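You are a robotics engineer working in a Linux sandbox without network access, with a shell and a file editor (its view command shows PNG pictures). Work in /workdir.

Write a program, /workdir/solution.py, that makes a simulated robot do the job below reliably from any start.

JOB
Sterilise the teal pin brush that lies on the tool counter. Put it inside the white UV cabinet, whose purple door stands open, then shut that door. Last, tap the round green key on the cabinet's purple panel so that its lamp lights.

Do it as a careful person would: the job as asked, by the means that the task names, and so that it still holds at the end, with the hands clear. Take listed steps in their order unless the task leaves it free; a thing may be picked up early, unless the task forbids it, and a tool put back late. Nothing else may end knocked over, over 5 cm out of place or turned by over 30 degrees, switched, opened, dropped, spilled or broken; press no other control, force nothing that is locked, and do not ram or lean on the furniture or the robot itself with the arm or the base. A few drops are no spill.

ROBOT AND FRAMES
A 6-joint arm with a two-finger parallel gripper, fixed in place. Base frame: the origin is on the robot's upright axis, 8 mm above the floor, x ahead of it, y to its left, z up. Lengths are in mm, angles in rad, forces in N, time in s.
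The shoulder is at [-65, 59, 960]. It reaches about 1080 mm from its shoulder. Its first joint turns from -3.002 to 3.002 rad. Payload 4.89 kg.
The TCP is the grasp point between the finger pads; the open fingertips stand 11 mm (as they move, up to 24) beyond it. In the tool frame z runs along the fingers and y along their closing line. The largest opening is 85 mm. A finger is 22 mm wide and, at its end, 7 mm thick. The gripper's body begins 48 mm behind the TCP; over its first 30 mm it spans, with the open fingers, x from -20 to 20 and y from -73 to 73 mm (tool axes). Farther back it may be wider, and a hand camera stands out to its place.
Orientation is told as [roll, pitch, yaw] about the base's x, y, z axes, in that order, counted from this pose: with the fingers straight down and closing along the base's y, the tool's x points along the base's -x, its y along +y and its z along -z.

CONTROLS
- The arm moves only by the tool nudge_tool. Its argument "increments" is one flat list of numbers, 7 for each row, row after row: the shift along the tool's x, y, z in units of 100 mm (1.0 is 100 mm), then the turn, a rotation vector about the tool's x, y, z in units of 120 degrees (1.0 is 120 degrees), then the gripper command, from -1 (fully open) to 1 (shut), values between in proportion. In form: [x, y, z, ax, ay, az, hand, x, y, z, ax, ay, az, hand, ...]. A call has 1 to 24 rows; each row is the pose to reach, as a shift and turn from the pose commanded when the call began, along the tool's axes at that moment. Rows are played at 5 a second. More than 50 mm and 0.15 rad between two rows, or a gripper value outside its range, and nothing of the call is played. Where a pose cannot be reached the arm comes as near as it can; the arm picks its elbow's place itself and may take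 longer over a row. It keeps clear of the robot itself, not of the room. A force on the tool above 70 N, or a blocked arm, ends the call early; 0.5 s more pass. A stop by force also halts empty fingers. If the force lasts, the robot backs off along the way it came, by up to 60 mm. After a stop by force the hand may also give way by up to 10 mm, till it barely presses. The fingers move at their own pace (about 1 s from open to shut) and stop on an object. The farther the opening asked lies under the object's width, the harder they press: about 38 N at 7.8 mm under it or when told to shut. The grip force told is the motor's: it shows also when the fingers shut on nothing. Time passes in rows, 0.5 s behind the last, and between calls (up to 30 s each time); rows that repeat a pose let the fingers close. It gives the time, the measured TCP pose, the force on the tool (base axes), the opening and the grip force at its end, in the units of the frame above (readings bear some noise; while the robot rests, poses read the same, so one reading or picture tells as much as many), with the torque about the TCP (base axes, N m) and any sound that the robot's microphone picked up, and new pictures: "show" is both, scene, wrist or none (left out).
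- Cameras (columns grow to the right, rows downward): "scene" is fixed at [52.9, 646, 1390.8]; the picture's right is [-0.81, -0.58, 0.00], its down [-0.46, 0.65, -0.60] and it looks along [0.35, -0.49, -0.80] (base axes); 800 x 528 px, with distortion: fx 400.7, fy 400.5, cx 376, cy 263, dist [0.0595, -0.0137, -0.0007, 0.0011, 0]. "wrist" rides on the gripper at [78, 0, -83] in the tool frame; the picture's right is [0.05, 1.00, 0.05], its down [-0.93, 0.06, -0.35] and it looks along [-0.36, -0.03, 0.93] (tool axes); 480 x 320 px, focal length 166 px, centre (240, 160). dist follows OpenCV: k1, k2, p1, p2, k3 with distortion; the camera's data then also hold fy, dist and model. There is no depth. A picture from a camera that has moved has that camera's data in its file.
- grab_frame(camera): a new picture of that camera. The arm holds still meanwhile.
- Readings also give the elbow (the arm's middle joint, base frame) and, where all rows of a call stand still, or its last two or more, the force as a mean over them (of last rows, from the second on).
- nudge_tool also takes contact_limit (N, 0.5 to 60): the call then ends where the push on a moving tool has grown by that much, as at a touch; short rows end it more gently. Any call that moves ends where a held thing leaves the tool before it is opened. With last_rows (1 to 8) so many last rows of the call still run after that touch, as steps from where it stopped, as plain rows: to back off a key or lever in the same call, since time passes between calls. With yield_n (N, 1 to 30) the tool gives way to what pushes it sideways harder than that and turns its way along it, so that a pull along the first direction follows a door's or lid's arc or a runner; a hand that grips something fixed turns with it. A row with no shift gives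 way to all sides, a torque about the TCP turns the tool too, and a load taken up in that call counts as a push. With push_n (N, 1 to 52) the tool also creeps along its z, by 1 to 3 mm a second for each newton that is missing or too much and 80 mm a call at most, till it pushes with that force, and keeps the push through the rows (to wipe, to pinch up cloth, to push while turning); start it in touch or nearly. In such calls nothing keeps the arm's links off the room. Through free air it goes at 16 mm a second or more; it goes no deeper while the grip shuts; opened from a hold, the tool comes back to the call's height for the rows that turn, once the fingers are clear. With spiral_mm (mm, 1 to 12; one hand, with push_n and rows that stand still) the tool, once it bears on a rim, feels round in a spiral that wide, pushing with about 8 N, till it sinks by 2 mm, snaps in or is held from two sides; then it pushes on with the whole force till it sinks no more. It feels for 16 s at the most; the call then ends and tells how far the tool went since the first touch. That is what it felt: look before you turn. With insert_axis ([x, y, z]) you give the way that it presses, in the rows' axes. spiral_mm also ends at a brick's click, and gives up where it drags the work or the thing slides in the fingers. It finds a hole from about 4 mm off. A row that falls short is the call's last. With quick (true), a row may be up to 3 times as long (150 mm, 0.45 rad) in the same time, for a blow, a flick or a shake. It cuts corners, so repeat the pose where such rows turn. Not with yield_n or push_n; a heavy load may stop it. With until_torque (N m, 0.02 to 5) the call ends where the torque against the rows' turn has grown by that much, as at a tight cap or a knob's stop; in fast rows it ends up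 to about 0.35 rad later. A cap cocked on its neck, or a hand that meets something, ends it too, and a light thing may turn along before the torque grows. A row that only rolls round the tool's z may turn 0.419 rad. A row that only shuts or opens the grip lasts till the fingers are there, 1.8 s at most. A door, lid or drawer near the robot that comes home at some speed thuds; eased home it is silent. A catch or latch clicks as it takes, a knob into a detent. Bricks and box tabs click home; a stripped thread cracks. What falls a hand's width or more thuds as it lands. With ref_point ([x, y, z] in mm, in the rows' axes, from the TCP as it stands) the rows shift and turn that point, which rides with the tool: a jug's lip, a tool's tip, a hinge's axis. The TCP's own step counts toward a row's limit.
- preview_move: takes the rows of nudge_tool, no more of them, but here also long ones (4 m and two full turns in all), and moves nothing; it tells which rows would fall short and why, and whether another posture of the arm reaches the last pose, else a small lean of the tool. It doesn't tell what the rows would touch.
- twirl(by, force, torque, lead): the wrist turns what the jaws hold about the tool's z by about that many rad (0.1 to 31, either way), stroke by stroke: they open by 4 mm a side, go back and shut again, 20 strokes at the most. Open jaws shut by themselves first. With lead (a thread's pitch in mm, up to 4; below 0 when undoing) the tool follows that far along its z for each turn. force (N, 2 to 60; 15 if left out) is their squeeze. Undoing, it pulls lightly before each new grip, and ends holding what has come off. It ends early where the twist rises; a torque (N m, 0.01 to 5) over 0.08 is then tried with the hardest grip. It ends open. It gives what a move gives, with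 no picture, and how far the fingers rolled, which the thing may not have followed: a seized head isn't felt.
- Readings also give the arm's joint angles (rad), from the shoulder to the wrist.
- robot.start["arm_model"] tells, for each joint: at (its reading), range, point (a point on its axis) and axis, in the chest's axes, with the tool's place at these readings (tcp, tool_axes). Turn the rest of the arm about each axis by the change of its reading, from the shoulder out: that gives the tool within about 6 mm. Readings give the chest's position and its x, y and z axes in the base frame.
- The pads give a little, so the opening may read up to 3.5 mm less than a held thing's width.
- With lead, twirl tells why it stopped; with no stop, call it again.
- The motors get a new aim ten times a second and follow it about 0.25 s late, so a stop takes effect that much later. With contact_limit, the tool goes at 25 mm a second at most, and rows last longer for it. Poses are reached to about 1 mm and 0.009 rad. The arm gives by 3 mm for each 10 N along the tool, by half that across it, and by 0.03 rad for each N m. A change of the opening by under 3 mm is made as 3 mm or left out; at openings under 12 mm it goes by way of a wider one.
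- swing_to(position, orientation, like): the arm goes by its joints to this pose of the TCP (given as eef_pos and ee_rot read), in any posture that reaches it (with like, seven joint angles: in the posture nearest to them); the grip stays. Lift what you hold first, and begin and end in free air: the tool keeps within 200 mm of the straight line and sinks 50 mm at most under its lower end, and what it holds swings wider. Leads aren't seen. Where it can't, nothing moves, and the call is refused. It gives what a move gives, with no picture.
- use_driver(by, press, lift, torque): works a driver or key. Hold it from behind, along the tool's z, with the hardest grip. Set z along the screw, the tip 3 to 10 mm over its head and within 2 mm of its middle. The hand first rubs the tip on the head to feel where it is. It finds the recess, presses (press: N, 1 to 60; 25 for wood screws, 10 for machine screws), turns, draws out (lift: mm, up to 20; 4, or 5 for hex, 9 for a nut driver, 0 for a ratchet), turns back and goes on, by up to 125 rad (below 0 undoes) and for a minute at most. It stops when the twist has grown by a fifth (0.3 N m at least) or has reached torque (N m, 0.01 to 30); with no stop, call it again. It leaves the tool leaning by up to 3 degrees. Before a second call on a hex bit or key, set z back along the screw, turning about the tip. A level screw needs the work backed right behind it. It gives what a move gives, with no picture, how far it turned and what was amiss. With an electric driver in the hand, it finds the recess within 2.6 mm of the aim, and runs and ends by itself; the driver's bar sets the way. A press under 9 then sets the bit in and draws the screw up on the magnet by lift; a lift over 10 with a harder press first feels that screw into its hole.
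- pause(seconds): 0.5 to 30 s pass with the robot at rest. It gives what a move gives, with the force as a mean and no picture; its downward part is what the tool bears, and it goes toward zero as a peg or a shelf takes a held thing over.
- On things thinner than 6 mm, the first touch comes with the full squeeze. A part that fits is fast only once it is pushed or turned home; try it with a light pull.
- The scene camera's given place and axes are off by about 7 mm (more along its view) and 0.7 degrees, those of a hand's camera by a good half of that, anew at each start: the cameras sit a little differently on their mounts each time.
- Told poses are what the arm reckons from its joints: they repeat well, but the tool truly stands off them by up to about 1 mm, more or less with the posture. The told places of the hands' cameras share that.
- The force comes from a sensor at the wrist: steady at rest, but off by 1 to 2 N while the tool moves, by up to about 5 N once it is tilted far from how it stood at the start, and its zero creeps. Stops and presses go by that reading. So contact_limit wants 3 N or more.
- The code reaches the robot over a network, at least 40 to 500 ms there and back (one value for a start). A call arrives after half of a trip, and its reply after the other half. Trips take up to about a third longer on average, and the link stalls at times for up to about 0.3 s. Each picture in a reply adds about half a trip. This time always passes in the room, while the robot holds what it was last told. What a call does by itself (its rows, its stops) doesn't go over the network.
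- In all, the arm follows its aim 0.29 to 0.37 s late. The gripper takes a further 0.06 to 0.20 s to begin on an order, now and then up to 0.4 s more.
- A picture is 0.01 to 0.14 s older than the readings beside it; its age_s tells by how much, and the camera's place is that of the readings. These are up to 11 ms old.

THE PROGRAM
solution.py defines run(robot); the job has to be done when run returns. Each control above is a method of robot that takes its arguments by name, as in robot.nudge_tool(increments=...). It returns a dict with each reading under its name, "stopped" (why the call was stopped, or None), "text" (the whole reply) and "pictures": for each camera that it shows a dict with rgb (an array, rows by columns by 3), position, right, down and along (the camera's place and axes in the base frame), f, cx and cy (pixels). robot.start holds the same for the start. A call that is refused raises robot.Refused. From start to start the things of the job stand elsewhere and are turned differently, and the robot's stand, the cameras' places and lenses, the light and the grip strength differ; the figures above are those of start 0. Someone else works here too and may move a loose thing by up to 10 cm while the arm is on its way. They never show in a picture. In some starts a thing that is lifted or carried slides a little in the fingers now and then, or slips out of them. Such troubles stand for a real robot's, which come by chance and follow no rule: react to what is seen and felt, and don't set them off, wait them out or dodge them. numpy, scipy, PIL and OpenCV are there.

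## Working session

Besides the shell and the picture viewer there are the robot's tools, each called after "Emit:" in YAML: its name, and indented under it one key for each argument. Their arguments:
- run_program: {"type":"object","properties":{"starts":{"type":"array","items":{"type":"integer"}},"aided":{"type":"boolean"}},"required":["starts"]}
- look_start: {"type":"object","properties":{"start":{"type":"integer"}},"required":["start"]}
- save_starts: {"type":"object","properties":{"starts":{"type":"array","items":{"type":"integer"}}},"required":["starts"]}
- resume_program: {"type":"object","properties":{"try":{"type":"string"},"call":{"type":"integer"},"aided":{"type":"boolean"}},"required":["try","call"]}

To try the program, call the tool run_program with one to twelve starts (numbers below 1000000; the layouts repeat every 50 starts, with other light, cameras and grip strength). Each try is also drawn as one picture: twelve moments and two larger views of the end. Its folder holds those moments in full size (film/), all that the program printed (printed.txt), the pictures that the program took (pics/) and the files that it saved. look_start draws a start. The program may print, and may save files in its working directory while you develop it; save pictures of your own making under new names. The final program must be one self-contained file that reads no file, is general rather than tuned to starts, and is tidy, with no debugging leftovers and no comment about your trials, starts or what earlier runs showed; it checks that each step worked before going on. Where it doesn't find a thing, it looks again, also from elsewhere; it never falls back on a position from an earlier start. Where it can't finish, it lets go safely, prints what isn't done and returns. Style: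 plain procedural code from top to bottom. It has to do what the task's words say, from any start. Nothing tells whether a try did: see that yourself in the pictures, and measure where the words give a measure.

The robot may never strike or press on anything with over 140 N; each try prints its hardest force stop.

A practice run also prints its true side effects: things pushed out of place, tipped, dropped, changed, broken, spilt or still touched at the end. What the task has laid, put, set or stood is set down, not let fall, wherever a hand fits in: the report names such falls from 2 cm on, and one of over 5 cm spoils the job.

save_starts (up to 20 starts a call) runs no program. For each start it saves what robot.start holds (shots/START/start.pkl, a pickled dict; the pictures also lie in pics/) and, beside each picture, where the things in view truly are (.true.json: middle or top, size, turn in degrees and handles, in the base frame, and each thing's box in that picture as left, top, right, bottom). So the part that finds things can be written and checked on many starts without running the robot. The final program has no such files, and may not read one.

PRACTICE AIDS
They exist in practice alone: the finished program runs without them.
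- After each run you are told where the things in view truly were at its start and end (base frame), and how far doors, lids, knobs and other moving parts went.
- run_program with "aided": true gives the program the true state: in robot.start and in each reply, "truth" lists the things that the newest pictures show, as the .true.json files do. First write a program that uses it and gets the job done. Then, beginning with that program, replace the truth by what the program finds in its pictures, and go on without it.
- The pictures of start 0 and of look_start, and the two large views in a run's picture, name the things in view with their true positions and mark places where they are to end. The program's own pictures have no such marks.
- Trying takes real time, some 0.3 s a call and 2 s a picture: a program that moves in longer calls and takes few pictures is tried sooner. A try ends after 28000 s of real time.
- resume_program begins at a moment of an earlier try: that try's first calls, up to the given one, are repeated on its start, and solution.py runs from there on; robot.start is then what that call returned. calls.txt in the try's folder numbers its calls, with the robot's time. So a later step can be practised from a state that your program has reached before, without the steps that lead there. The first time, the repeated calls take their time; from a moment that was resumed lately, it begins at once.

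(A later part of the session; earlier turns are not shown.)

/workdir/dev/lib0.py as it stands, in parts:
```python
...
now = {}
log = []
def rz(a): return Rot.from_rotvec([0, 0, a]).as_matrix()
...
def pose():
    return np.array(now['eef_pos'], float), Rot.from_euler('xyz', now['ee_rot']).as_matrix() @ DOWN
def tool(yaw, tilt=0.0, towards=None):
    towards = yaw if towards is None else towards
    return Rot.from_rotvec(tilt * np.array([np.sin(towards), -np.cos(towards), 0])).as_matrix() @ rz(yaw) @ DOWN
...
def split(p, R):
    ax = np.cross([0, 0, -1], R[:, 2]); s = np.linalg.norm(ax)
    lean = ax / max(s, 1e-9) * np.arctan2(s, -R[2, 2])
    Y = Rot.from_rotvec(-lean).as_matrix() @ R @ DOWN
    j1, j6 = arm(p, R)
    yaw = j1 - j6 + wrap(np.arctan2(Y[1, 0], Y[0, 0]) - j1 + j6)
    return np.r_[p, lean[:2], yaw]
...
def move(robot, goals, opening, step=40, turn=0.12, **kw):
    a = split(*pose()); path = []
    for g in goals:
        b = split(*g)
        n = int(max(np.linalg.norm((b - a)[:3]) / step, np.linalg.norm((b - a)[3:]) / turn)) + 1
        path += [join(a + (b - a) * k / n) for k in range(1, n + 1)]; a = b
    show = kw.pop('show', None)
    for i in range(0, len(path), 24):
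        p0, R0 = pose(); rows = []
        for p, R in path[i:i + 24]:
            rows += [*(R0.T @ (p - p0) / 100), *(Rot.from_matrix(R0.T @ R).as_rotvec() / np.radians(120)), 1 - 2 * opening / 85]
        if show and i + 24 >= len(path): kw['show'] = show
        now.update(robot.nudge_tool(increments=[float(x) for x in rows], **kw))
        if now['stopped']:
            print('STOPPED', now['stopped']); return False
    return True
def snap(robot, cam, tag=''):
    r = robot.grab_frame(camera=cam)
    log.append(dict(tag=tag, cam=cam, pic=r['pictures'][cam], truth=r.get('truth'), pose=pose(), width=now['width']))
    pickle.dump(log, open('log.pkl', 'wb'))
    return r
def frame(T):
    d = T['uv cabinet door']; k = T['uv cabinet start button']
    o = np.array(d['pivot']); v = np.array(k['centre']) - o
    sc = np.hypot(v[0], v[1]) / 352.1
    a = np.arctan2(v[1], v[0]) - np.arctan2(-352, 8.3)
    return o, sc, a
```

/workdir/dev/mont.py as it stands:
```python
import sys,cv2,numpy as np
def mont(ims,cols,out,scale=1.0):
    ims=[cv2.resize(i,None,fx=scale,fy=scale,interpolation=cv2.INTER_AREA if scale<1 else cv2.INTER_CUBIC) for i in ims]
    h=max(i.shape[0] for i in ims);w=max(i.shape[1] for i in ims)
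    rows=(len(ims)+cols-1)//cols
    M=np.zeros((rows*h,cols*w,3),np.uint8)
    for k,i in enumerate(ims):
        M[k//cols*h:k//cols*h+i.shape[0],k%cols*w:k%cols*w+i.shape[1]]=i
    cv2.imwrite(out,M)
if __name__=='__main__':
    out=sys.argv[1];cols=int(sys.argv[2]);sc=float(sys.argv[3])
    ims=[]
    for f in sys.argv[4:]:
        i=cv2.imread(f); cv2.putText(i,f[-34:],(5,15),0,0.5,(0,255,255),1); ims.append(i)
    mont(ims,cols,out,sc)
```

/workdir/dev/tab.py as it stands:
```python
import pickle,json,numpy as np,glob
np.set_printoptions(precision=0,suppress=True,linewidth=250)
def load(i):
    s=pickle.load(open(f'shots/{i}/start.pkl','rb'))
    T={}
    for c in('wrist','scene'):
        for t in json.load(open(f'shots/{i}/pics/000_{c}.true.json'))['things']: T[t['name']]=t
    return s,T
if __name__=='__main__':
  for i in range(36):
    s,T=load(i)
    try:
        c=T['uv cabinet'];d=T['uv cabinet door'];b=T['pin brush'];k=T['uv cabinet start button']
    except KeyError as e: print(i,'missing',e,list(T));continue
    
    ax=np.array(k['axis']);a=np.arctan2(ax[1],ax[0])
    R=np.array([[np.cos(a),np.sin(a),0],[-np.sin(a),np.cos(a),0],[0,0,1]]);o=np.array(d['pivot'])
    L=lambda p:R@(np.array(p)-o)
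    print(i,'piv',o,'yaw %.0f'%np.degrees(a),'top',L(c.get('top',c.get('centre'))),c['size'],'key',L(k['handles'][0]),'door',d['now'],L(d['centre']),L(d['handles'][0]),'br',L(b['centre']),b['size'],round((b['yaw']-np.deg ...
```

```bash
cd /workdir; cat dev/lib0.py > solution.py; cat > dev/mech0.py <<'E'
def run(robot):
    now.update(robot.start)
    T = {t['name']: t for t in robot.start['truth']}
    o, s, a = frame(T)
    W = lambda x, y, z: o + s * rz(a) @ np.array([x, y, z], float)
    L = lambda p: rz(-a) @ (np.array(p) - o) / s
    rad = np.radians; up = np.array([0, 0, 1.])
    def tell(m):
        T.update({t['name']: t for t in now.get('truth', [])})
        extra = [l for l in now['text'].split('\n') if l.split(':')[0] not in ('clock','eef_pos','ee_rot','wrist_force','ft_torque','width','finger_force','joint angles','elbow','chest position','chest axes',"joints allow a turn about the tool's z of")]
        print(m, L(now['eef_pos']), 'F', rz(-a) @ now['wrist_force'], 'w', now['width'], now['finger_force'], 'br', L(T['pin brush']['centre']), T['pin brush']['tilt'], 'door', T['uv cabinet door']['now'], extra)
    def see(cam, tag): now['truth'] = snap(robot, cam, tag)['truth']; T.update({t['name']: t for t in now['truth']})
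    p, R = pose()
    A = W(-130, -220, 345)
    move(robot, [(np.r_[p[:2], max(p[2], A[2])], R), (A, tool(a, rad(10)))], 85)
    see('wrist', 'A')
    move(robot, [(A - 45 * log[-1]['pic']['right'], tool(a, rad(10)))], 85); see('wrist', 'A2')
    move(robot, [(W(-150, -260, 320), tool(a + rad(75), rad(20), a))], 85); see('wrist', 'B')
    move(robot, [(W(-150, -330, 320), tool(a - rad(75), rad(20), a))], 85); see('wrist', 'C')
    def grasp(x, tilt):
        for k in range(2):
            b = T['pin brush']; c = np.array(b['centre']); h = rad(b['yaw'])
            g = c + x * s * rz(h)[:, 0]; g[2] = W(0, 0, -4.4)[2] + 24
            R = tool(h, rad(tilt))
            if tilt == 0 and L(g + 100 * R[:, 0])[0] > -25: R = tool(h + np.pi)
            if k == 0:
                if tilt == 0: move(robot, [(W(-150, -200, 300), R)], 50)
                move(robot, [(g + 80 * up, R)], 50); see('wrist', 'pre'); see('scene', 'pre')
        move(robot, [(g + 80 * up, R), (g + 10 * up, R)], 50)
        move(robot, [(g - 12 * up, R)], 50, step=3, contact_limit=4); tell('touch')
        p = pose()[0] + 6 * up
        move(robot, [(p, R)], 50); tell('backed')
        move(robot, [(p, R)] * 5, 0); tell('grip'); see('wrist', 'grip')
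        return p, R, h
    p, R, h = grasp(-5, 0)
    q = W(-135, -150, 0); q[2] = p[2]; R2 = rz(a - h) @ R
    move(robot, [(p + 15 * up, R), (q + 15 * up, R), (q + 15 * up, R2)], 0, step=20); tell('turned'); see('wrist', 'held')
    move(robot, [(q - 5 * up, R2)], 0, step=3, contact_limit=4); tell('down')
    q = pose()[0]
    move(robot, [(q, R2)] * 3 + [(q + 80 * up, R2)], 50); see('wrist', 'after')
    p, R, h = grasp(-66, 45)
    R = tool(a, rad(45)); e = W(56, -150, 0); e[2] = p[2] + 10.2 * s; f = rz(a)[:, 0]
    move(robot, [(p + 24 * up, R)], 0, step=20); tell('lifted'); see('wrist', 'held')
    move(robot, [(e - 100 * f + 14 * up, R), (e + 6 * up, R)], 0, step=15); tell('in'); see('wrist', 'in'); see('scene', 'in')
    move(robot, [(e - 6 * up, R)], 0, step=3, contact_limit=4); tell('down')
    e = pose()[0]
    move(robot, [(e, R)] * 3 + [(e - 30 * f + 4 * up, R), (e - 130 * f + 30 * up, R)], 45, step=20); tell('out')
    move(robot, [(W(-70, -150, 130), tool(a, rad(30)))], 85); see('wrist', 'inside'); tell('look')
    th = rad(T['uv cabinet door']['now'])
    def push(t, out=8, z=195): return W(*(rz(-t) @ [-out, -235, z])), tool(a - t / 2 * 0 - rad(0))
    move(robot, [(W(-150, -150, 260), tool(a)), push(th, 35, 260), push(th, 35)], 0); tell('door ready'); see('wrist', 'door')
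    for t0, t1 in ((th, 1.2), (1.2, .6), (.6, .2)):
        move(robot, [push(t, 11) for t in np.linspace(t0, t1, 8)], 0); tell('door')
    see('wrist', 'door')
    for lim in (4, 6, 10):
        move(robot, [push(0, 2)], 0, step=3, contact_limit=lim); tell('home')
    move(robot, [push(0, 50), (W(-130, -220, 300), tool(a, rad(20)))], 85); see('wrist', 'shut'); tell('shut')
    R = tool(a, rad(40)); k = W(3.7, -352, 57.3) - 24 * R[:, 2] + 11 * R[:, 0]
    move(robot, [(k - 60 * f + 60 * up, R)], 85); see('wrist', 'key0')
    move(robot, [(k - 60 * f + 60 * up, R)] * 4 + [(k - 15 * f, R)], 0); see('wrist', 'key1')
    for lim in (3, 3, 4):
        move(robot, [(k + 10 * f, R)], 0, step=2, contact_limit=lim); tell('key'); print(T['uv cabinet start button']['now'])
        if T['uv cabinet start button']['now'] > 3.5: break
    move(robot, [(k - 20 * f, R), (k - 60 * f + 60 * up, R)], 0); tell('back')
    move(robot, [(k - 60 * f + 60 * up, R)] * 4, 85); see('wrist', 'key2'); see('scene', 'end')
    move(robot, [(W(-130, -220, 300), tool(a, rad(20)))], 85); see('wrist', 'lit'); tell('end')
E
cat dev/mech0.py >> solution.py; sed -i "s/print('STOPPED', now\['stopped'\]); return False/return False/" solution.py dev/lib0.py
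```

```text
(no output)
```

Emit:
run_program:
  starts: [2]
  aided: true

```text
start 2: the program ran to its end; ended at 111 s after 65 calls; force stops 0; side effects: none; picture: runs/004_start2/film.png
truly, at the start (base frame, mm): pin brush middle [590.0, -141.0, 944.0], turned 96.0 degrees; uv cabinet top [769.0, -343.0, 938.0], turned -142.0 degrees; uv cabinet door middle [744.0, 3.0, 1037.0], turned to 105.0 degrees (shut 0.0, open 105.0); uv cabinet start button middle [531.0, -376.0, 992.0], slid to -0.0 (shut 0.0, open 4.0); uv cabinet middle [739.0, -382.0, 1034.0], turned -142.0 degrees; coarse comb middle [739.0, 25.0, 930.0], turned 23.0 degrees
truly, at the end (base frame, mm): uv cabinet door middle [689.0, -247.0, 1034.0], turned to 0.0 degrees (shut 0.0, open 105.0); uv cabinet start button middle [531.0, -376.0, 991.0], slid to -0.0 (shut 0.0, open 4.0); uv cabinet middle [739.0, -381.0, 1034.0], turned -142.0 degrees; coarse comb middle [739.0, 25.0, 931.0], turned 23.0 degrees
truly, parts that move: uv cabinet door turns from 0 (shut) to 105 (open) degrees: 105 at the start, -0 to 105 on the way, 0 at the end; uv cabinet start button slides from 0 (shut) to 4 (open) mm: -0 at the start, -0 to -0 on the way, -0 at the end; ultrasonic bath button slides from 0 (shut) to 4 (open) mm: -0 at the start, -0 to -0 on the way, -0 at the end
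s asked; the commanded pose now lies on the row's line, as far along as the tool got"]
out [ -69.1 -150.6   61.5] F [0.4 1.2 0.1] w 45.4 0.1 br [ 122.6 -149.8   22.2] 0 door 105.0 []
look [ -70.3 -149.8  130.3] F [0.6 0.1 0. ] w 85.1 0.2 br [ 122.6 -149.8   22.2] 0 door 105.0 []
door ready [-218.2   94.1  195.1] F [0.7 0.4 0.4] w 0.0 64.0 br [ 122.6 -149.8   22.2] 0 door 105.0 []
door [-222.7  -74.3  194.5] F [0.4 0.5 0.1] w 0.0 64.1 br [ 122.6 -149.8   21.2] 1 door 64.8 []
door [-142.6 -188.6  195.1] F [ 0.5 -0.3  0.3] w 0.0 63.6 br [ 122.6 -149.8   21.2] 1 door 31.6 []
door [ -57.6 -227.8  195.3] F [0.5 0.8 0.2] w 0.0 63.7 br [ 122.6 -149.8   21.2] 1 door 9.6 []
home [  -9.1 -234.4  195.1] F [-0.9  0.7  0.2] w 0.0 64.2 br [ 122.6 -149.8   21.2] 1 door -0.0 ['heard: click', "stopped in row 20: the force on the tool changed by as much as was asked; the commanded pose now lies on the row's line, as far along as the tool got"]
home [  -9.  -234.3  195.1] F [-0.4  0.5  0.6] w 0.0 69.2 br [ 122.6 -149.8   21.2] 1 door -0.0 ["stopped in row 3: the force on the tool changed by as much as was asked; the commanded pose now lies on the row's line, as far along as the tool got"]
home [  -9.  -234.3  195.2] F [-1.1  0.6  1. ] w 0.0 70.0 br [ 122.6 -149.8   21.2] 1 door -0.0 ["stopped in row 3: the force on the tool changed by as much as was asked; the commanded pose now lies on the row's line, as far along as the tool got"]
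shut [-130.  -220.   299.4] F [ 0.4 -0.1  0.4] w 84.8 0.0 br [ 122.6 -149.8   21.2] 1 door 0.0 []
key [ -16.8 -351.9   67.8] F [-2.6 -0.   0.4] w 0.0 70.1 br [ 122.6 -149.8   21.2] 1 door 0.0 ['heard: click', "stopped in row 12: the force on the tool changed by as much as was asked; the commanded pose now lies on the row's line, as far along as the tool got"]
-0.0
key [ -15.7 -351.9   67.8] F [-3.5 -0.1  0.1] w 0.0 69.9 br [ 122.6 -149.8   21.2] 1 door 0.0 ["stopped in row 4: the force on the tool changed by as much as was asked; the commanded pose now lies on the row's line, as far along as the tool got"]
-0.0
key [ -15.7 -351.9   67.8] F [-3.1  0.1 -0.1] w 0.0 69.6 br [ 122.6 -149.8   21.2] 1 door 0.0 ["stopped in row 3: the force on the tool changed by as much as was asked; the commanded pose now lies on the row's line, as far along as the tool got"]
-0.0
back [ -76.6 -352.2  125.8] F [0.1 0.8 0. ] w 0.0 62.8 br [ 122.6 -149.8   21.2] 1 door 0.0 []
end [-130.  -219.9  300.8] F [-0.3  0.1  1. ] w 85.1 0.0 br [ 122.6 -149.8   21.2] 1 door 0.0 []
```

```bash
cd /workdir; head -12 runs/004_start2/printed.txt | cut -c1-170; cat > dev/showlog.py <<'E'
import sys,pickle,cv2
from mont import mont
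log=pickle.load(open(sys.argv[1]+'/log.pkl','rb'));tags=sys.argv[2].split(',')
ims=[]
for i,l in enumerate(log):
    if l['tag'] in tags or tags==['all']:
        im=cv2.resize(l['pic']['rgb'][:,:,::-1].copy(),(480,320),interpolation=cv2.INTER_AREA);cv2.putText(im,f"{i} {l['tag']}",(3,14),0,.5,(0,255,255));ims.append(im)
mont(ims,4,'dev/m1.png',float(sys.argv[3]) if len(sys.argv)>3 else 1)
E
python3 dev/showlog.py runs/004_start2 A,B,C,grip,in,inside,door,shut,key0,key1,key2,lit 0.9
```

```text
touch [-129.3 -170.1   14.8] F [0.8 0.2 1. ] w 50.6 0.1 br [-134.3 -166.8   10.6] 1 door 105.0 ["stopped in row 7: the force on the tool changed by as much as was asked; 
backed [-129.3 -170.1   20.6] F [ 0.7 -0.1  0.2] w 50.6 0.1 br [-134.3 -166.8   10.6] 1 door 105.0 []
grip [-129.3 -170.1   20.8] F [0.8 0.  0.3] w 22.1 79.7 br [-134.3 -166.8   10.6] 1 door 105.0 ['mean force: [0.36, -0.57, 0.31]']
turned [-134.7 -149.8   35.1] F [ 0.5 -0.   0.3] w 22.1 79.8 br [-128.  -149.6   25.1] 1 door 105.0 []
down [-135.1 -150.    20.8] F [ 0.3 -0.5  0.9] w 22.1 80.1 br [-128.6 -150.4   10.6] 1 door 105.0 ["stopped in row 7: the force on the tool changed by as much as was aske
touch [-194.4 -151.3   16.2] F [0.1 0.4 0.3] w 50.6 0.2 br [-128.6 -150.4   10.6] 1 door 105.0 ["stopped in row 7: the force on the tool changed by as much as was asked; 
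backed [-194.5 -151.3   22. ] F [ 0.3  0.1 -0.1] w 50.6 0.1 br [-128.6 -150.4   10.6] 1 door 105.0 []
grip [-194.9 -151.4   21.9] F [ 0.5  0.1 -0.1] w 22.4 80.1 br [-128.6 -150.4   11.6] 1 door 105.0 ['mean force: [0.27, 0.0, -0.2]']
lifted [-194.5 -151.4   45.4] F [-0.   0.4 -0.7] w 22.4 79.5 br [-128.5 -151.7   34.7] 1 door 105.0 []
in [  56.  -149.4   37.8] F [ 0.4  0.6 -0.7] w 22.4 79.6 br [ 122.6 -149.8   27. ] 1 door 105.0 []
down [  56.3 -149.6   33. ] F [0.7 1.1 0.5] w 22.4 79.7 br [ 122.6 -149.8   22.2] 1 door 105.0 ["stopped in row 4: the force on the tool changed by as much as was asked; 
out [ -69.1 -150.6   61.5] F [0.4 1.2 0.1] w 45.4 0.1 br [ 122.6 -149.8   22.2] 0 door 105.0 []
```

View /workdir/dev/m1.png

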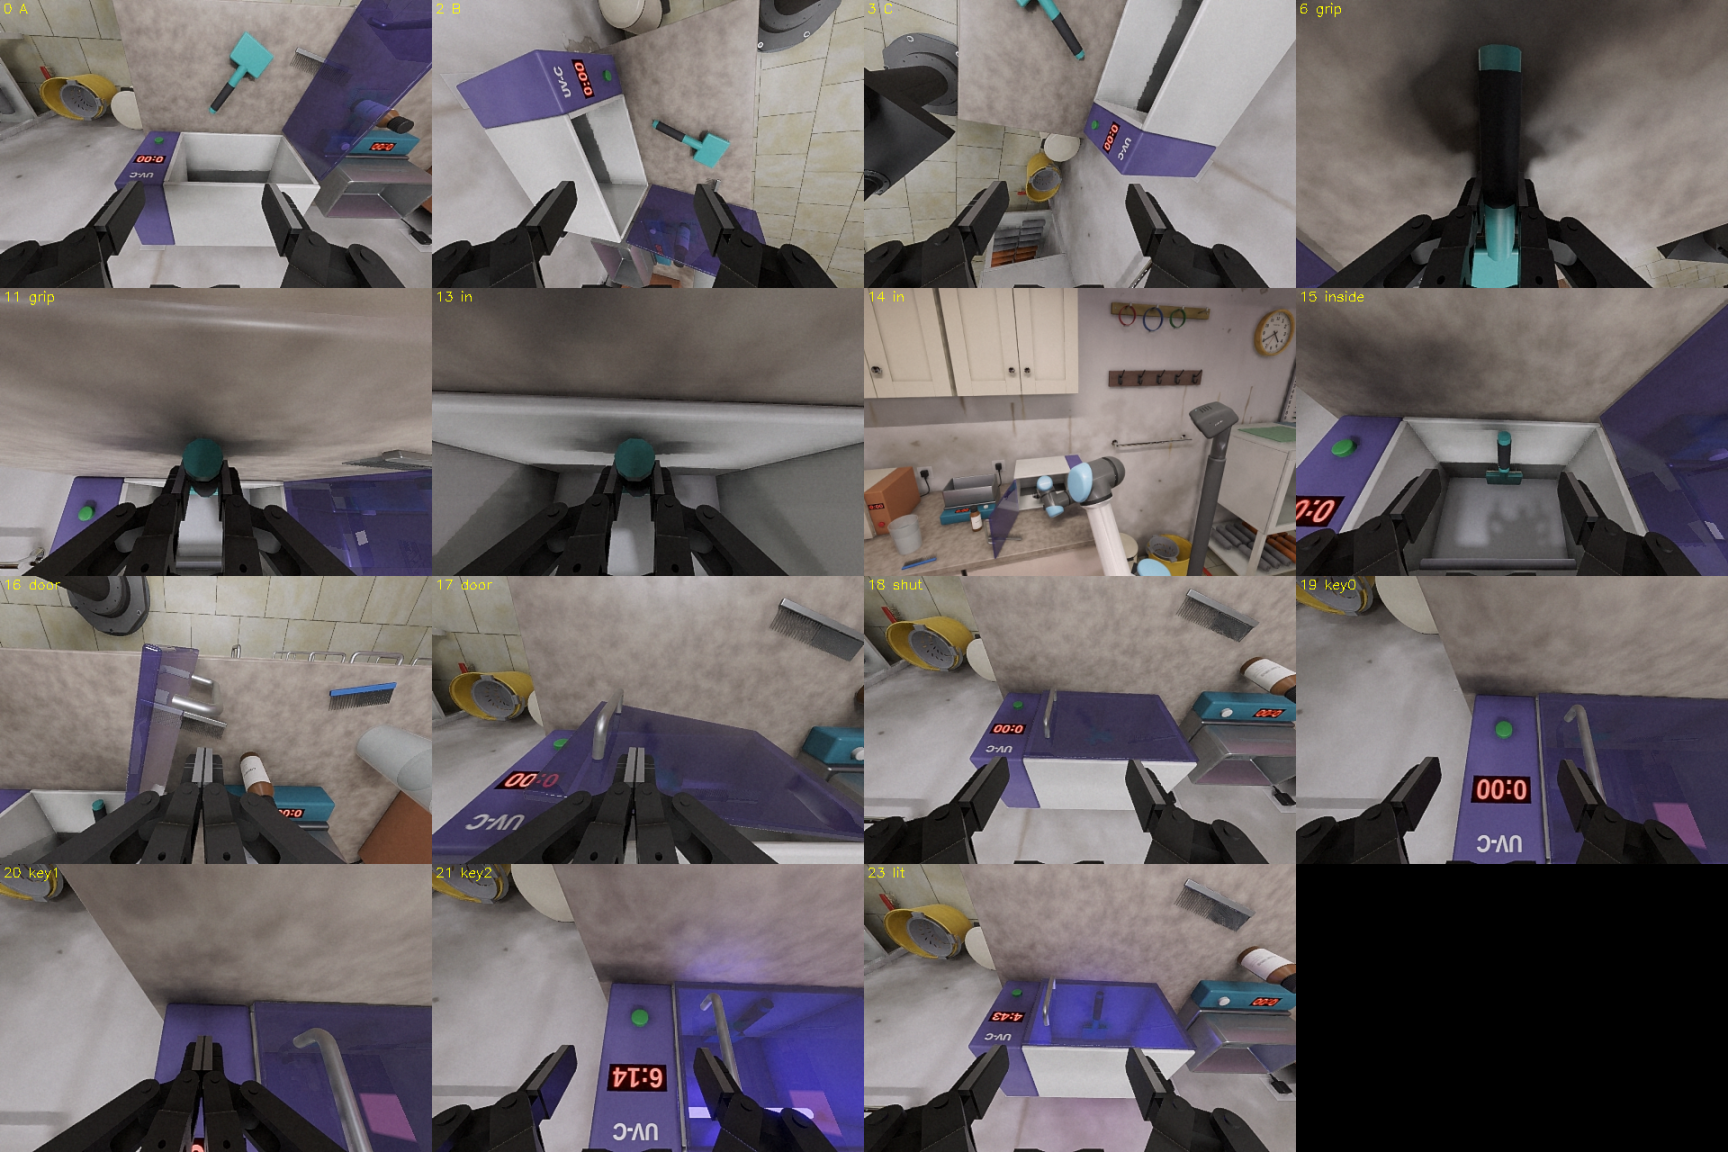

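```bash
cd /workdir; tail -13 runs/004_start2/calls.txt | cut -c1-150; sed -i 's/for lim in (3, 3, 4):/for lim in (3,):/; s/for lim in (4, 6, 10):/for lim in (4, 8):/; s/, extra)$/, [e[:18] for e in extra], file=out)/' dev/mech0.py; sed -i "s/^    now.update(robot.start)/    now.update(robot.start); out = open('tell.txt', 'w', buffering=1)/; s/; print(T\['uv cabinet start button'\]\['now'\])//" dev/mech0.py; cat dev/lib0.py dev/mech0.py > solution.py
```

```text
53 95.0 s nudge_tool
54 95.3 s grab_frame
55 97.6 s nudge_tool
56 97.9 s grab_frame
57 101.2 s nudge_tool
58 102.8 s nudge_tool
59 104.2 s nudge_tool
60 106.0 s nudge_tool
61 107.7 s nudge_tool
62 108.0 s grab_frame
63 108.5 s grab_frame
64 110.8 s nudge_tool
65 111.1 s grab_frame
```

Emit:
run_program:
  starts: [4,12,15,18,19,22,24,27]
  aided: true

```text
start 4: the program ran to its end; ended at 86 s after 60 calls; force stops 0; side effects: none; picture: runs/005_start4/film.png
truly, at the start (base frame, mm): pin brush middle [689.0, 26.0, 951.0], turned 88.0 degrees; uv cabinet top [771.0, 338.0, 944.0], turned -39.0 degrees; uv cabinet door middle [463.0, 212.0, 1040.0], turned to 93.5 degrees (shut 0.0, open 105.0); uv cabinet start button middle [856.0, 114.0, 997.0], slid to -0.0 (shut 0.0, open 4.0); shine spray bottle middle [419.0, 359.0, 1029.0], turned -148.0 degrees; face comb middle [220.0, 345.0, 937.0], turned 177.0 degrees; ultrasonic bath button middle [452.0, 448.0, 991.0], slid to -0.0 (shut 0.0, open 4.0); water beaker middle [185.0, 574.0, 1001.0], turned 148.0 degrees; coarse comb middle [344.0, 308.0, 937.0], turned 94.0 degrees; ultrasonic bath middle [439.0, 567.0, 1013.0], turned -39.0 degrees; towel warmer button middle [72.0, 702.0, 997.0], slid to -0.0 (shut 0.0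, open 4.0)
truly, at the end (base frame, mm): uv cabinet door middle [696.0, 238.0, 1040.0], turned to 0.0 degrees (shut 0.0, open 105.0); uv cabinet start button middle [856.0, 114.0, 997.0], slid to -0.0 (shut 0.0, open 4.0); uv cabinet middle [815.0, 317.0, 1040.0], turned -39.0 degrees; shine spray bottle middle [419.0, 359.0, 1029.0], turned -148.0 degrees
truly, parts that move: uv cabinet door turns from 0 (shut) to 105 (open) degrees: 93.5 at the start, -0 to 93.5 on the way, 0 at the end; uv cabinet start button slides from 0 (shut) to 4 (open) mm: -0 at the start, -0 to 3.9 on the way, -0 at the end; ultrasonic bath button slides from 0 (shut) to 4 (open) mm: -0 at the start, -0 to -0 on the way, -0 at the end; towel warmer button slides from 0 (shut) to 4 (open) mm: -0 at the start, -0 to -0 on the way, -0 at the end

start 12: the program ran to its end; ended at 88 s after 60 calls; force stops 0; side effects: uv cabinet was pushed out of place; picture: runs/005_start12/film.png
truly, at the start (base frame, mm): pin brush middle [382.0, -240.0, 860.0], turned 21.0 degrees; uv cabinet top [624.0, -379.0, 855.0], turned -137.0 degrees; uv cabinet door middle [576.0, -70.0, 943.0], turned to 105.0 degrees (shut 0.0, open 105.0); uv cabinet start button middle [412.0, -425.0, 902.0], slid to -0.0 (shut 0.0, open 4.0); detangling conditioner bottle middle [717.0, 38.0, 950.0], turned 146.0 degrees; coarse comb middle [599.0, -55.0, 848.0], turned 52.0 degrees; ultrasonic bath button middle [765.0, -108.0, 897.0], slid to -0.0 (shut 0.0, open 4.0); ultrasonic bath middle [874.0, -112.0, 917.0], turned -137.0 degrees; uv cabinet middle [599.0, -415.0, 942.0], turned -137.0 degrees
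truly, at the end (base frame, mm): pin brush middle [459.0, -373.0, 860.0], turned 21.0 degrees; uv cabinet door middle [533.0, -298.0, 941.0], turned to 23.9 degrees (shut 0.0, open 105.0); uv cabinet start button middle [440.0, -479.0, 902.0], slid to -0.0 (shut 0.0, open 4.0); uv cabinet middle [626.0, -462.0, 941.0], turned -135.0 degrees; coarse comb middle [599.0, -55.0, 848.0], turned 52.0 degrees; ultrasonic bath button middle [765.0, -108.0, 897.0], slid to -0.0 (shut 0.0, open 4.0)
truly, parts that move: uv cabinet door turns from 0 (shut) to 105 (open) degrees: 105 at the start, 23.9 to 105 on the way, 23.9 at the end; uv cabinet start button slides from 0 (shut) to 4 (open) mm: -0 at the start, -0 to -0 on the way, -0 at the end; ultrasonic bath button slides from 0 (shut) to 4 (open) mm: -0 at the start, -0 to -0 on the way, -0 at the end; bowl cupboard door turns from 0 (shut) to 105 (open) degrees: 0 at the start, 0 to 0 on the way, 0 at the end

start 15: the program ran to its end; ended at 103 s after 61 calls; force stops 1, the hardest at 84 N; side effects: none; picture: runs/005_start15/film.png
truly, at the start (base frame, mm): pin brush middle [625.0, -38.0, 832.0], turned -114.0 degrees; uv cabinet top [814.0, 100.0, 827.0], turned -43.0 degrees; uv cabinet door middle [519.0, 31.0, 912.0], turned to 105.0 degrees (shut 0.0, open 105.0); uv cabinet start button middle [875.0, -101.0, 873.0], slid to -0.0 (shut 0.0, open 4.0)
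truly, at the end (base frame, mm): pin brush middle [887.0, -119.0, 829.0], turned 137.0 degrees; uv cabinet door middle [734.0, 10.0, 911.0], turned to 15.9 degrees (shut 0.0, open 105.0); uv cabinet start button middle [896.0, -82.0, 872.0], slid to -0.0 (shut 0.0, open 4.0); uv cabinet middle [872.0, 97.0, 910.0], turned -43.0 degrees; coarse comb middle [425.0, 17.0, 820.0], turned 140.0 degrees; ultrasonic bath button middle [542.0, 216.0, 867.0], slid to -0.0 (shut 0.0, open 4.0)
truly, parts that move: uv cabinet door turns from 0 (shut) to 105 (open) degrees: 105 at the start, 15.9 to 105 on the way, 15.9 at the end; uv cabinet start button slides from 0 (shut) to 4 (open) mm: -0 at the start, -0 to -0 on the way, -0 at the end; ultrasonic bath button slides from 0 (shut) to 4 (open) mm: -0 at the start, -0 to -0 on the way, -0 at the end; bowl cupboard door turns from 0 (shut) to 105 (open) degrees: 0 at the start, 0 to 0 on the way, 0 at the end

start 18: the program ran to its end; ended at 90 s after 60 calls; force stops 0; side effects: none; picture: runs/005_start18/film.png
truly, at the start (base frame, mm): pin brush middle [580.0, 475.0, 870.0], turned 169.0 degrees; uv cabinet top [505.0, 680.0, 864.0], turned -1.0 degrees; uv cabinet door middle [340.0, 416.0, 953.0], turned to 98.5 degrees (shut 0.0, open 105.0); uv cabinet start button middle [693.0, 565.0, 913.0], slid to -0.0 (shut 0.0, open 4.0); distilled water bottle middle [145.0, 479.0, 996.0], turned 89.0 degrees; ultrasonic bath button middle [212.0, 579.0, 907.0], slid to -0.0 (shut 0.0, open 4.0); coarse comb middle [223.0, 349.0, 857.0], turned 166.0 degrees; ultrasonic bath middle [135.0, 659.0, 928.0], turned -1.0 degrees; face comb middle [10.0, 358.0, 857.0], turned 159.0 degrees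; water beaker middle [-88.0, 501.0, 915.0], turned 143.0 degrees
truly, at the end (base frame, mm): uv cabinet door middle [507.0, 565.0, 953.0], turned to 0.0 degrees (shut 0.0, open 105.0); uv cabinet start button middle [693.0, 565.0, 913.0], slid to -0.0 (shut 0.0, open 4.0); uv cabinet middle [549.0, 689.0, 952.0], turned -1.0 degrees; ultrasonic bath button middle [212.0, 579.0, 907.0], slid to -0.0 (shut 0.0, open 4.0)
truly, parts that move: uv cabinet door turns from 0 (shut) to 105 (open) degrees: 98.5 at the start, -0 to 98.5 on the way, 0 at the end; uv cabinet start button slides from 0 (shut) to 4 (open) mm: -0 at the start, -0 to 0.8 on the way, -0 at the end; ultrasonic bath button slides from 0 (shut) to 4 (open) mm: -0 at the start, -0 to -0 on the way, -0 at the end; bowl cupboard door turns from 0 (shut) to 105 (open) degrees: 0 at the start, 0 to 0 on the way, 0 at the end

start 19: the program ran to its end; ended at 87 s after 60 calls; force stops 0; side effects: none; picture: runs/005_start19/film.png
truly, at the start (base frame, mm): pin brush middle [556.0, -97.0, 947.0], turned -111.0 degrees; uv cabinet top [783.0, -326.0, 941.0], turned -135.0 degrees; uv cabinet door middle [717.0, 16.0, 1039.0], turned to 105.0 degrees (shut 0.0, open 105.0); uv cabinet start button middle [550.0, -386.0, 994.0], slid to -0.0 (shut 0.0, open 4.0); coarse comb middle [712.0, 43.0, 933.0], turned 90.0 degrees; chicken dog food can middle [875.0, 78.0, 986.0], turned 145.0 degrees; face comb middle [880.0, 236.0, 933.0], turned 51.0 degrees
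truly, at the end (base frame, mm): uv cabinet door middle [691.0, -239.0, 1037.0], turned to 0.0 degrees (shut 0.0, open 105.0); uv cabinet start button middle [549.0, -386.0, 993.0], slid to -0.0 (shut 0.0, open 4.0); uv cabinet middle [756.0, -367.0, 1036.0], turned -135.0 degrees; coarse comb middle [711.0, 43.0, 933.0], turned 90.0 degrees
truly, parts that move: uv cabinet door turns from 0 (shut) to 105 (open) degrees: 105 at the start, -0 to 105 on the way, 0 at the end; uv cabinet start button slides from 0 (shut) to 4 (open) mm: -0 at the start, -0 to -0 on the way, -0 at the end; ultrasonic bath button slides from 0 (shut) to 4 (open) mm: -0 at the start, -0 to -0 on the way, -0 at the end

start 22: the program ran to its end; ended at 82 s after 60 calls; force stops 0; side effects: none; picture: runs/005_start22/film.png
truly, at the start (base frame, mm): pin brush middle [526.0, 169.0, 962.0], turned -97.0 degrees; uv cabinet top [822.0, 194.0, 955.0], turned -86.0 degrees; uv cabinet door middle [516.0, 341.0, 1052.0], turned to 96.3 degrees (shut 0.0, open 105.0); uv cabinet start button middle [716.0, -23.0, 1008.0], slid to -0.0 (shut 0.0, open 4.0); coarse comb middle [502.0, 466.0, 948.0], turned 78.0 degrees; strawberry cologne bottle middle [415.0, 574.0, 1035.0], turned -95.0 degrees; ear cleaner bottle middle [581.0, 501.0, 998.0], turned 30.0 degrees
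truly, at the end (base frame, mm): uv cabinet door middle [697.0, 180.0, 1052.0], turned to 0.0 degrees (shut 0.0, open 105.0); uv cabinet start button middle [716.0, -23.0, 1008.0], slid to -0.0 (shut 0.0, open 4.0); uv cabinet middle [836.0, 147.0, 1051.0], turned -86.0 degrees
truly, parts that move: uv cabinet door turns from 0 (shut) to 105 (open) degrees: 96.3 at the start, -0 to 96.3 on the way, 0 at the end; uv cabinet start button slides from 0 (shut) to 4 (open) mm: -0 at the start, -0 to 1.3 on the way, -0 at the end; ultrasonic bath button slides from 0 (shut) to 4 (open) mm: -0 at the start, -0 to -0 on the way, -0 at the end

start 24: the program ran to its end; ended at 102 s after 60 calls; force stops 0; side effects: none; picture: runs/005_start24/film.png
truly, at the start (base frame, mm): pin brush middle [596.0, -117.0, 848.0], turned 15.0 degrees; uv cabinet top [792.0, -291.0, 842.0], turned -140.0 degrees; uv cabinet door middle [759.0, 14.0, 927.0], turned to 105.0 degrees (shut 0.0, open 105.0); uv cabinet start button middle [582.0, -327.0, 889.0], slid to -0.0 (shut 0.0, open 4.0); vanilla perfume bottle middle [838.0, 173.0, 890.0], turned -124.0 degrees; coarse comb middle [855.0, 67.0, 835.0], turned 53.0 degrees
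truly, at the end (base frame, mm): uv cabinet door middle [718.0, -209.0, 927.0], turned to 0.0 degrees (shut 0.0, open 105.0); uv cabinet start button middle [582.0, -327.0, 889.0], slid to -0.0 (shut 0.0, open 4.0); uv cabinet middle [765.0, -326.0, 926.0], turned -140.0 degrees; ultrasonic bath button middle [942.0, -33.0, 883.0], slid to -0.0 (shut 0.0, open 4.0); coarse comb middle [855.0, 67.0, 835.0], turned 53.0 degrees
truly, parts that move: uv cabinet door turns from 0 (shut) to 105 (open) degrees: 105 at the start, -0 to 105 on the way, 0 at the end; uv cabinet start button slides from 0 (shut) to 4 (open) mm: -0 at the start, -0 to -0 on the way, -0 at the end; ultrasonic bath button slides from 0 (shut) to 4 (open) mm: -0 at the start, -0 to -0 on the way, -0 at the end; bowl cupboard door turns from 0 (shut) to 105 (open) degrees: 0 at the start, 0 to 0 on the way, 0 at the end

start 27: the program ran to its end; ended at 95 s after 60 calls; force stops 1, the hardest at 84 N; side effects: none; picture: runs/005_start27/film.png
truly, at the start (base frame, mm): pin brush middle [522.0, -161.0, 830.0], turned -147.0 degrees; uv cabinet top [822.0, -215.0, 825.0], turned -129.0 degrees; uv cabinet door middle [712.0, 55.0, 909.0], turned to 92.5 degrees (shut 0.0, open 105.0); uv cabinet start button middle [625.0, -288.0, 871.0], slid to -0.0 (shut 0.0, open 4.0); coarse comb middle [819.0, 162.0, 818.0], turned 52.0 degrees; face comb middle [811.0, 261.0, 818.0], turned 38.0 degrees; ultrasonic bath button middle [921.0, 65.0, 866.0], slid to -0.0 (shut 0.0, open 4.0)
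truly, at the end (base frame, mm): pin brush middle [672.0, -220.0, 830.0], turned -142.0 degrees; uv cabinet door middle [717.0, -137.0, 909.0], turned to 15.5 degrees (shut 0.0, open 105.0); uv cabinet start button middle [636.0, -305.0, 871.0], slid to -0.0 (shut 0.0, open 4.0); uv cabinet middle [814.0, -268.0, 909.0], turned -128.0 degrees; ultrasonic bath button middle [921.0, 65.0, 866.0], slid to -0.0 (shut 0.0, open 4.0); coarse comb middle [819.0, 162.0, 818.0], turned 52.0 degrees
truly, parts that move: uv cabinet door turns from 0 (shut) to 105 (open) degrees: 92.5 at the start, 15.4 to 105 on the way, 15.5 at the end; uv cabinet start button slides from 0 (shut) to 4 (open) mm: -0 at the start, -0 to -0 on the way, -0 at the end; ultrasonic bath button slides from 0 (shut) to 4 (open) mm: -0 at the start, -0 to -0 on the way, -0 at the end; bowl cupboard door turns from 0 (shut) to 105 (open) degrees: 0 at the start, 0 to 0 on the way, 0 at the end
```

```bash
cd /workdir; for i in 12 15 27; do echo == $i; head -12 runs/005_start$i/tell.txt | cut -c1-130; done; grep -h -E "^(home|key)" runs/005_start{4,18,19,22,24}/tell.txt | sed 's/ w .* door/ door/'; cat > dev/ev0.py <<'E'
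from geo import *
for i in (4,12,15,18,19,22,24,27):
    s,T=load(i);o,R,sc,a=frame(T)
    log=pickle.load(open(f'runs/005_start{i}/log.pkl','rb'))
    f=lambda b:(((np.array(b['centre'])-o)@R/sc).round()[:2].tolist(),round(b['yaw']-np.degrees(a)))
    print(i,f(T['pin brush']),[(l['tag'],f(t)) for l in log[0:7:2] for t in l['truth'] if t['name']=='pin brush'])
E
python3 dev/ev0.py
```

```text
== 12
touch [-160.4 -245.8   17.2] F [ 0.1 -0.2  1. ] w 50.5 0.0 br [-158.9 -241.    10.7] 1 door 105.0 ['stopped in row 7: ']
backed [-160.5 -245.6   23.7] F [ 0.3 -0.3  0.1] w 50.5 0.1 br [-158.9 -241.    10.7] 1 door 105.0 []
grip [-159.7 -246.    23.7] F [ 0.  -0.3  0.2] w 20.1 69.2 br [-158.1 -241.7   10.7] 1 door 105.0 ['mean force: [-0.1,']
turned [-135.8 -150.    39. ] F [ 0.   0.  -0.5] w 20.1 69.5 br [-131.4 -149.8   26.8] 0 door 105.0 []
down [-135.4 -150.1   23.8] F [-0.2 -0.5  1.3] w 20.1 70.1 br [-130.6 -150.5   10.7] 1 door 105.0 ['stopped in row 7: ']
touch [-195.8 -150.8   84.2] F [ 1.6 -0.6  2. ] w 50.5 0.1 br [-130.6 -150.5   10.7] 1 door 105.0 ['out of reach, appr']
backed [-196.3 -150.2   90.6] F [ 1.7 -0.8  1.6] w 50.5 0.1 br [-130.6 -150.5   10.7] 1 door 105.0 []
grip [-195.5 -150.8   90.6] F [ 1.1 -1.   1.5] w 0.0 53.2 br [-130.6 -150.5   10.7] 1 door 105.0 ['mean force: [0.17,']
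lifted [-195.3 -150.8  116.1] F [ 1.7 -0.6  1.7] w 0.0 52.6 br [-130.6 -150.5   10.7] 1 door 105.0 []
in [  53.3 -148.9  109.6] F [-6.7  1.   6.6] w 0.0 53.1 br [-130.6 -150.5   10.7] 1 door 103.0 []
down [  53.8 -148.7  109.4] F [ 0.6 -0.5  2.1] w 0.0 52.9 br [-130.6 -150.5   10.7] 1 door 102.8 ['stopped in row 3: ']
out [ -84.9 -148.8  141.4] F [ 1.5 -0.9  1.7] w 45.3 0.0 br [-130.6 -150.5   10.7] 1 door 102.7 []
== 15
touch [-123.1  -99.8   19.4] F [-0.7 -0.1  1. ] w 50.5 0.0 br [-127.9 -101.3   12.2] 1 door 105.0 ['stopped in row 7: ']
backed [-123.2  -99.8   26.5] F [-0.4  0.2 -0.8] w 50.5 0.1 br [-127.9 -101.3   12.2] 1 door 105.0 []
grip [-123.1  -99.9   25.2] F [ 0.2  0.2 -0.5] w 19.1 30.1 br [-128.6 -100.5   12.2] 1 door 105.0 ['mean force: [-0.05']
turned [-135.9 -152.3   54.2] F [ 0.3 -0.   0.9] w 0.0 24.1 br [-140.6 -143.1   12.2] 1 door 105.0 ['stopped in row 17:']
down [-136.3 -152.6   54.6] F [ 0.3 -0.2  0.5] w 0.0 23.5 br [-139.  -143.1   12.2] 1 door 105.0 ['stopped in row 3: ']
touch [-108.1 -200.1   58. ] F [ 0.1  2.4 -1.6] w 50.2 0.1 br [-148.5 -144.3   12.2] 1 door 103.2 ['the wrist leant on', 'hardest 
backed [-108.2 -200.6   65.5] F [-0.   2.5 -1.9] w 50.2 0.0 br [-148.5 -144.3   12.2] 1 door 103.2 ['hardest press of b', 'stops s
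grip [-107.2 -199.4   64.6] F [-0.   2.3 -1.5] w 0.0 22.4 br [-148.5 -144.3   12.2] 1 door 103.2 ['mean force: [-1.66', 'hardest p
lifted [-108.1 -200.5   91.5] F [ 1.5  1.4 -1.6] w 0.0 22.3 br [-148.5 -144.3   12.2] 1 door 103.2 ['hardest press of b', 'stops s
in [  55.6 -149.4   80.7] F [ 1.1  1.6 -1.5] w 0.0 22.2 br [-148.5 -144.3   12.2] 1 door 103.2 ['hardest press of b', 'stops so fa
down [  56.6 -150.6   69.1] F [ 1.1  1.5 -1. ] w 0.0 22.1 br [-148.5 -144.3   12.2] 1 door 103.2 ['hardest press of b', 'stops so 
out [ -87.8 -151.   101.2] F [ 1.9  1.5 -1.3] w 45.2 0.0 br [-148.5 -144.3   12.2] 1 door 103.2 ['hardest press of b', 'stops so f
== 27
touch [-166.4 -310.3   19.5] F [0.  0.1 1.6] w 50.4 0.1 br [-168.3 -315.3   12.1] 1 door 92.5 ['stopped in row 7: ']
backed [-166.4 -310.4   25.1] F [-0.2 -0.4  0.7] w 50.4 0.0 br [-168.3 -315.3   12.1] 1 door 92.5 []
grip [-166.7 -310.2   26.4] F [0.1 0.6 0.5] w 19.1 35.1 br [-169.1 -316.    12.1] 1 door 92.5 ['mean force: [0.47,']
turned [-134.7 -149.4   49.4] F [-0.5 -0.4  1.7] w 0.0 28.4 br [-122.4 -202.4   12.1] 1 door 92.5 ['stopped in row 18:']
down [-135.1 -149.7   49.4] F [-0.1  0.6  1.4] w 0.0 28.0 br [-121.5 -201.7   12.1] 1 door 92.5 ['stopped in row 3: ']
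touch [-130.7 -136.6   89.8] F [-0.1  2.5 -0.3] w 49.5 0.1 br [-121.5 -201.7   12.1] 1 door 105.0 ['stops so far: 1, t', 'stopped 
backed [-130.4 -136.4   96.6] F [-0.2  3.2 -0.7] w 49.5 0.1 br [-121.5 -201.7   12.1] 1 door 105.0 ['stops so far: 1, t']
grip [-130.9 -137.5   95.5] F [-0.3  2.9 -0.7] w 0.0 25.7 br [-121.5 -201.7   12.1] 1 door 105.0 ['mean force: [1.5, ', 'stops so 
lifted [-130.5 -135.9  122.9] F [ 3.3 -0.4 -0.8] w 0.0 25.6 br [-121.5 -201.7   12.1] 1 door 105.0 ['stops so far: 1, t']
in [  56.  -150.5  113.8] F [ 2.8 -0.9 -0.6] w 0.0 25.6 br [-121.5 -201.7   12.1] 1 door 105.0 ['stops so far: 1, t']
down [  55.6 -150.5  112.5] F [ 3.7 -0.2 -0.2] w 0.0 25.9 br [-121.5 -201.7   12.1] 1 door 105.0 ['stops so far: 1, t', 'stopped i
out [ -87.4 -150.4  145.7] F [ 2.9 -0.5 -0.3] w 45.1 0.0 br [-121.5 -201.7   12.1] 1 door 105.0 ['stops so far: 1, t']
home [  -8.8 -233.8  195.6] F [-0.7 -0.8  0.7] door -0.0 ['heard: click', 'stopped in row 20:']
home [  -8.8 -233.7  195.6] F [-0.7 -0.3  0.6] door -0.0 ['stopped in row 3: ']
key [ -15.1 -351.8   68.3] F [-1.  -0.7  1.8] door 0.0 ['heard: click', 'stopped in row 13:']
home [  -8.7 -233.2  195.5] F [0.2 0.4 0.2] door -0.0 ['heard: click', 'stopped in row 18:']
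home [  -8.7 -233.2  195.5] F [-0.   0.8  0.3] door -0.0 ['stopped in row 3: ']
key [ -19.6 -352.3   69.5] F [-1.2  0.7 -0.7] door 0.0 ['stopped in row 11:']
home [  -9.3 -234.2  195.7] F [-0.8 -0.1  0.1] door -0.0 ['heard: click', 'stopped in row 20:']
home [  -9.3 -234.2  195.7] F [-1.5 -0.1  0.1] door -0.0 ['stopped in row 3: ']
key [ -15.4 -351.8   67.8] F [-1.7 -0.7  0.4] door 0.0 ['heard: click', 'stopped in row 13:']
home [  -8.6 -233.6  195.1] F [-0.9 -0.6  0. ] door -0.0 ['heard: click', 'stopped in row 20:']
home [  -8.6 -233.6  195.3] F [-1.2 -0.7  0.3] door -0.0 ['stopped in row 3: ']
key [ -17.4 -352.5   68.1] F [-1.8 -0.3  0.6] door 0.0 ['heard: click', 'stopped in row 11:']
home [ -10.3 -234.6  195.5] F [-0.5  0.5 -0.2] door -0.0 ['heard: click', 'stopped in row 18:']
home [ -10.3 -234.6  195.5] F [-0.7  0.4 -0.1] door -0.0 ['stopped in row 3: ']
key [ -18.7 -352.1   69.8] F [-2.7  1.4 -0.2] door 0.0 ['heard: click', 'stopped in row 12:']
4 ([-159.0, -279.0], 37) [('A', ([-159.0, -279.0], 37)), ('B', ([-159.0, -279.0], 37)), ('pre', ([-159.0, -279.0], 37)), ('grip', ([-159.0, -279.0], 37))]
12 ([-159.0, -241.0], 68) [('A', ([-159.0, -241.0], 68)), ('B', ([-159.0, -241.0], 68)), ('pre', ([-159.0, -241.0], 68)), ('grip', ([-158.0, -242.0], 68))]
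15 ([-128.0, -101.0], -161) [('A', ([-128.0, -101.0], -161)), ('B', ([-128.0, -101.0], -161)), ('pre', ([-128.0, -101.0], -161)), ('grip', ([-129.0, -100.0], -161))]
18 ([-88.0, -234.0], 80) [('A', ([-88.0, -234.0], 80)), ('B', ([-88.0, -234.0], 80)), ('pre', ([-112.0, -280.0], 85)), ('grip', ([-117.0, -302.0], 88))]
19 ([-184.0, -152.0], -66) [('A', ([-184.0, -152.0], -66)), ('B', ([-184.0, -152.0], -66)), ('pre', ([-184.0, -152.0], -66)), ('grip', ([-183.0, -152.0], -66))]
22 ([-160.0, -154.0], -101) [('A', ([-160.0, -154.0], -101)), ('B', ([-160.0, -154.0], -101)), ('pre', ([-160.0, -154.0], -101)), ('grip', ([-160.0, -154.0], -101))]
24 ([-158.0, -193.0], 65) [('A', ([-158.0, -193.0], 65)), ('B', ([-158.0, -193.0], 65)), ('pre', ([-158.0, -193.0], 65)), ('grip', ([-158.0, -193.0], 65))]
27 ([-168.0, -315.0], -108) [('A', ([-168.0, -315.0], -108)), ('B', ([-168.0, -315.0], -108)), ('pre', ([-168.0, -315.0], -108)), ('grip', ([-169.0, -316.0], -108))]
```

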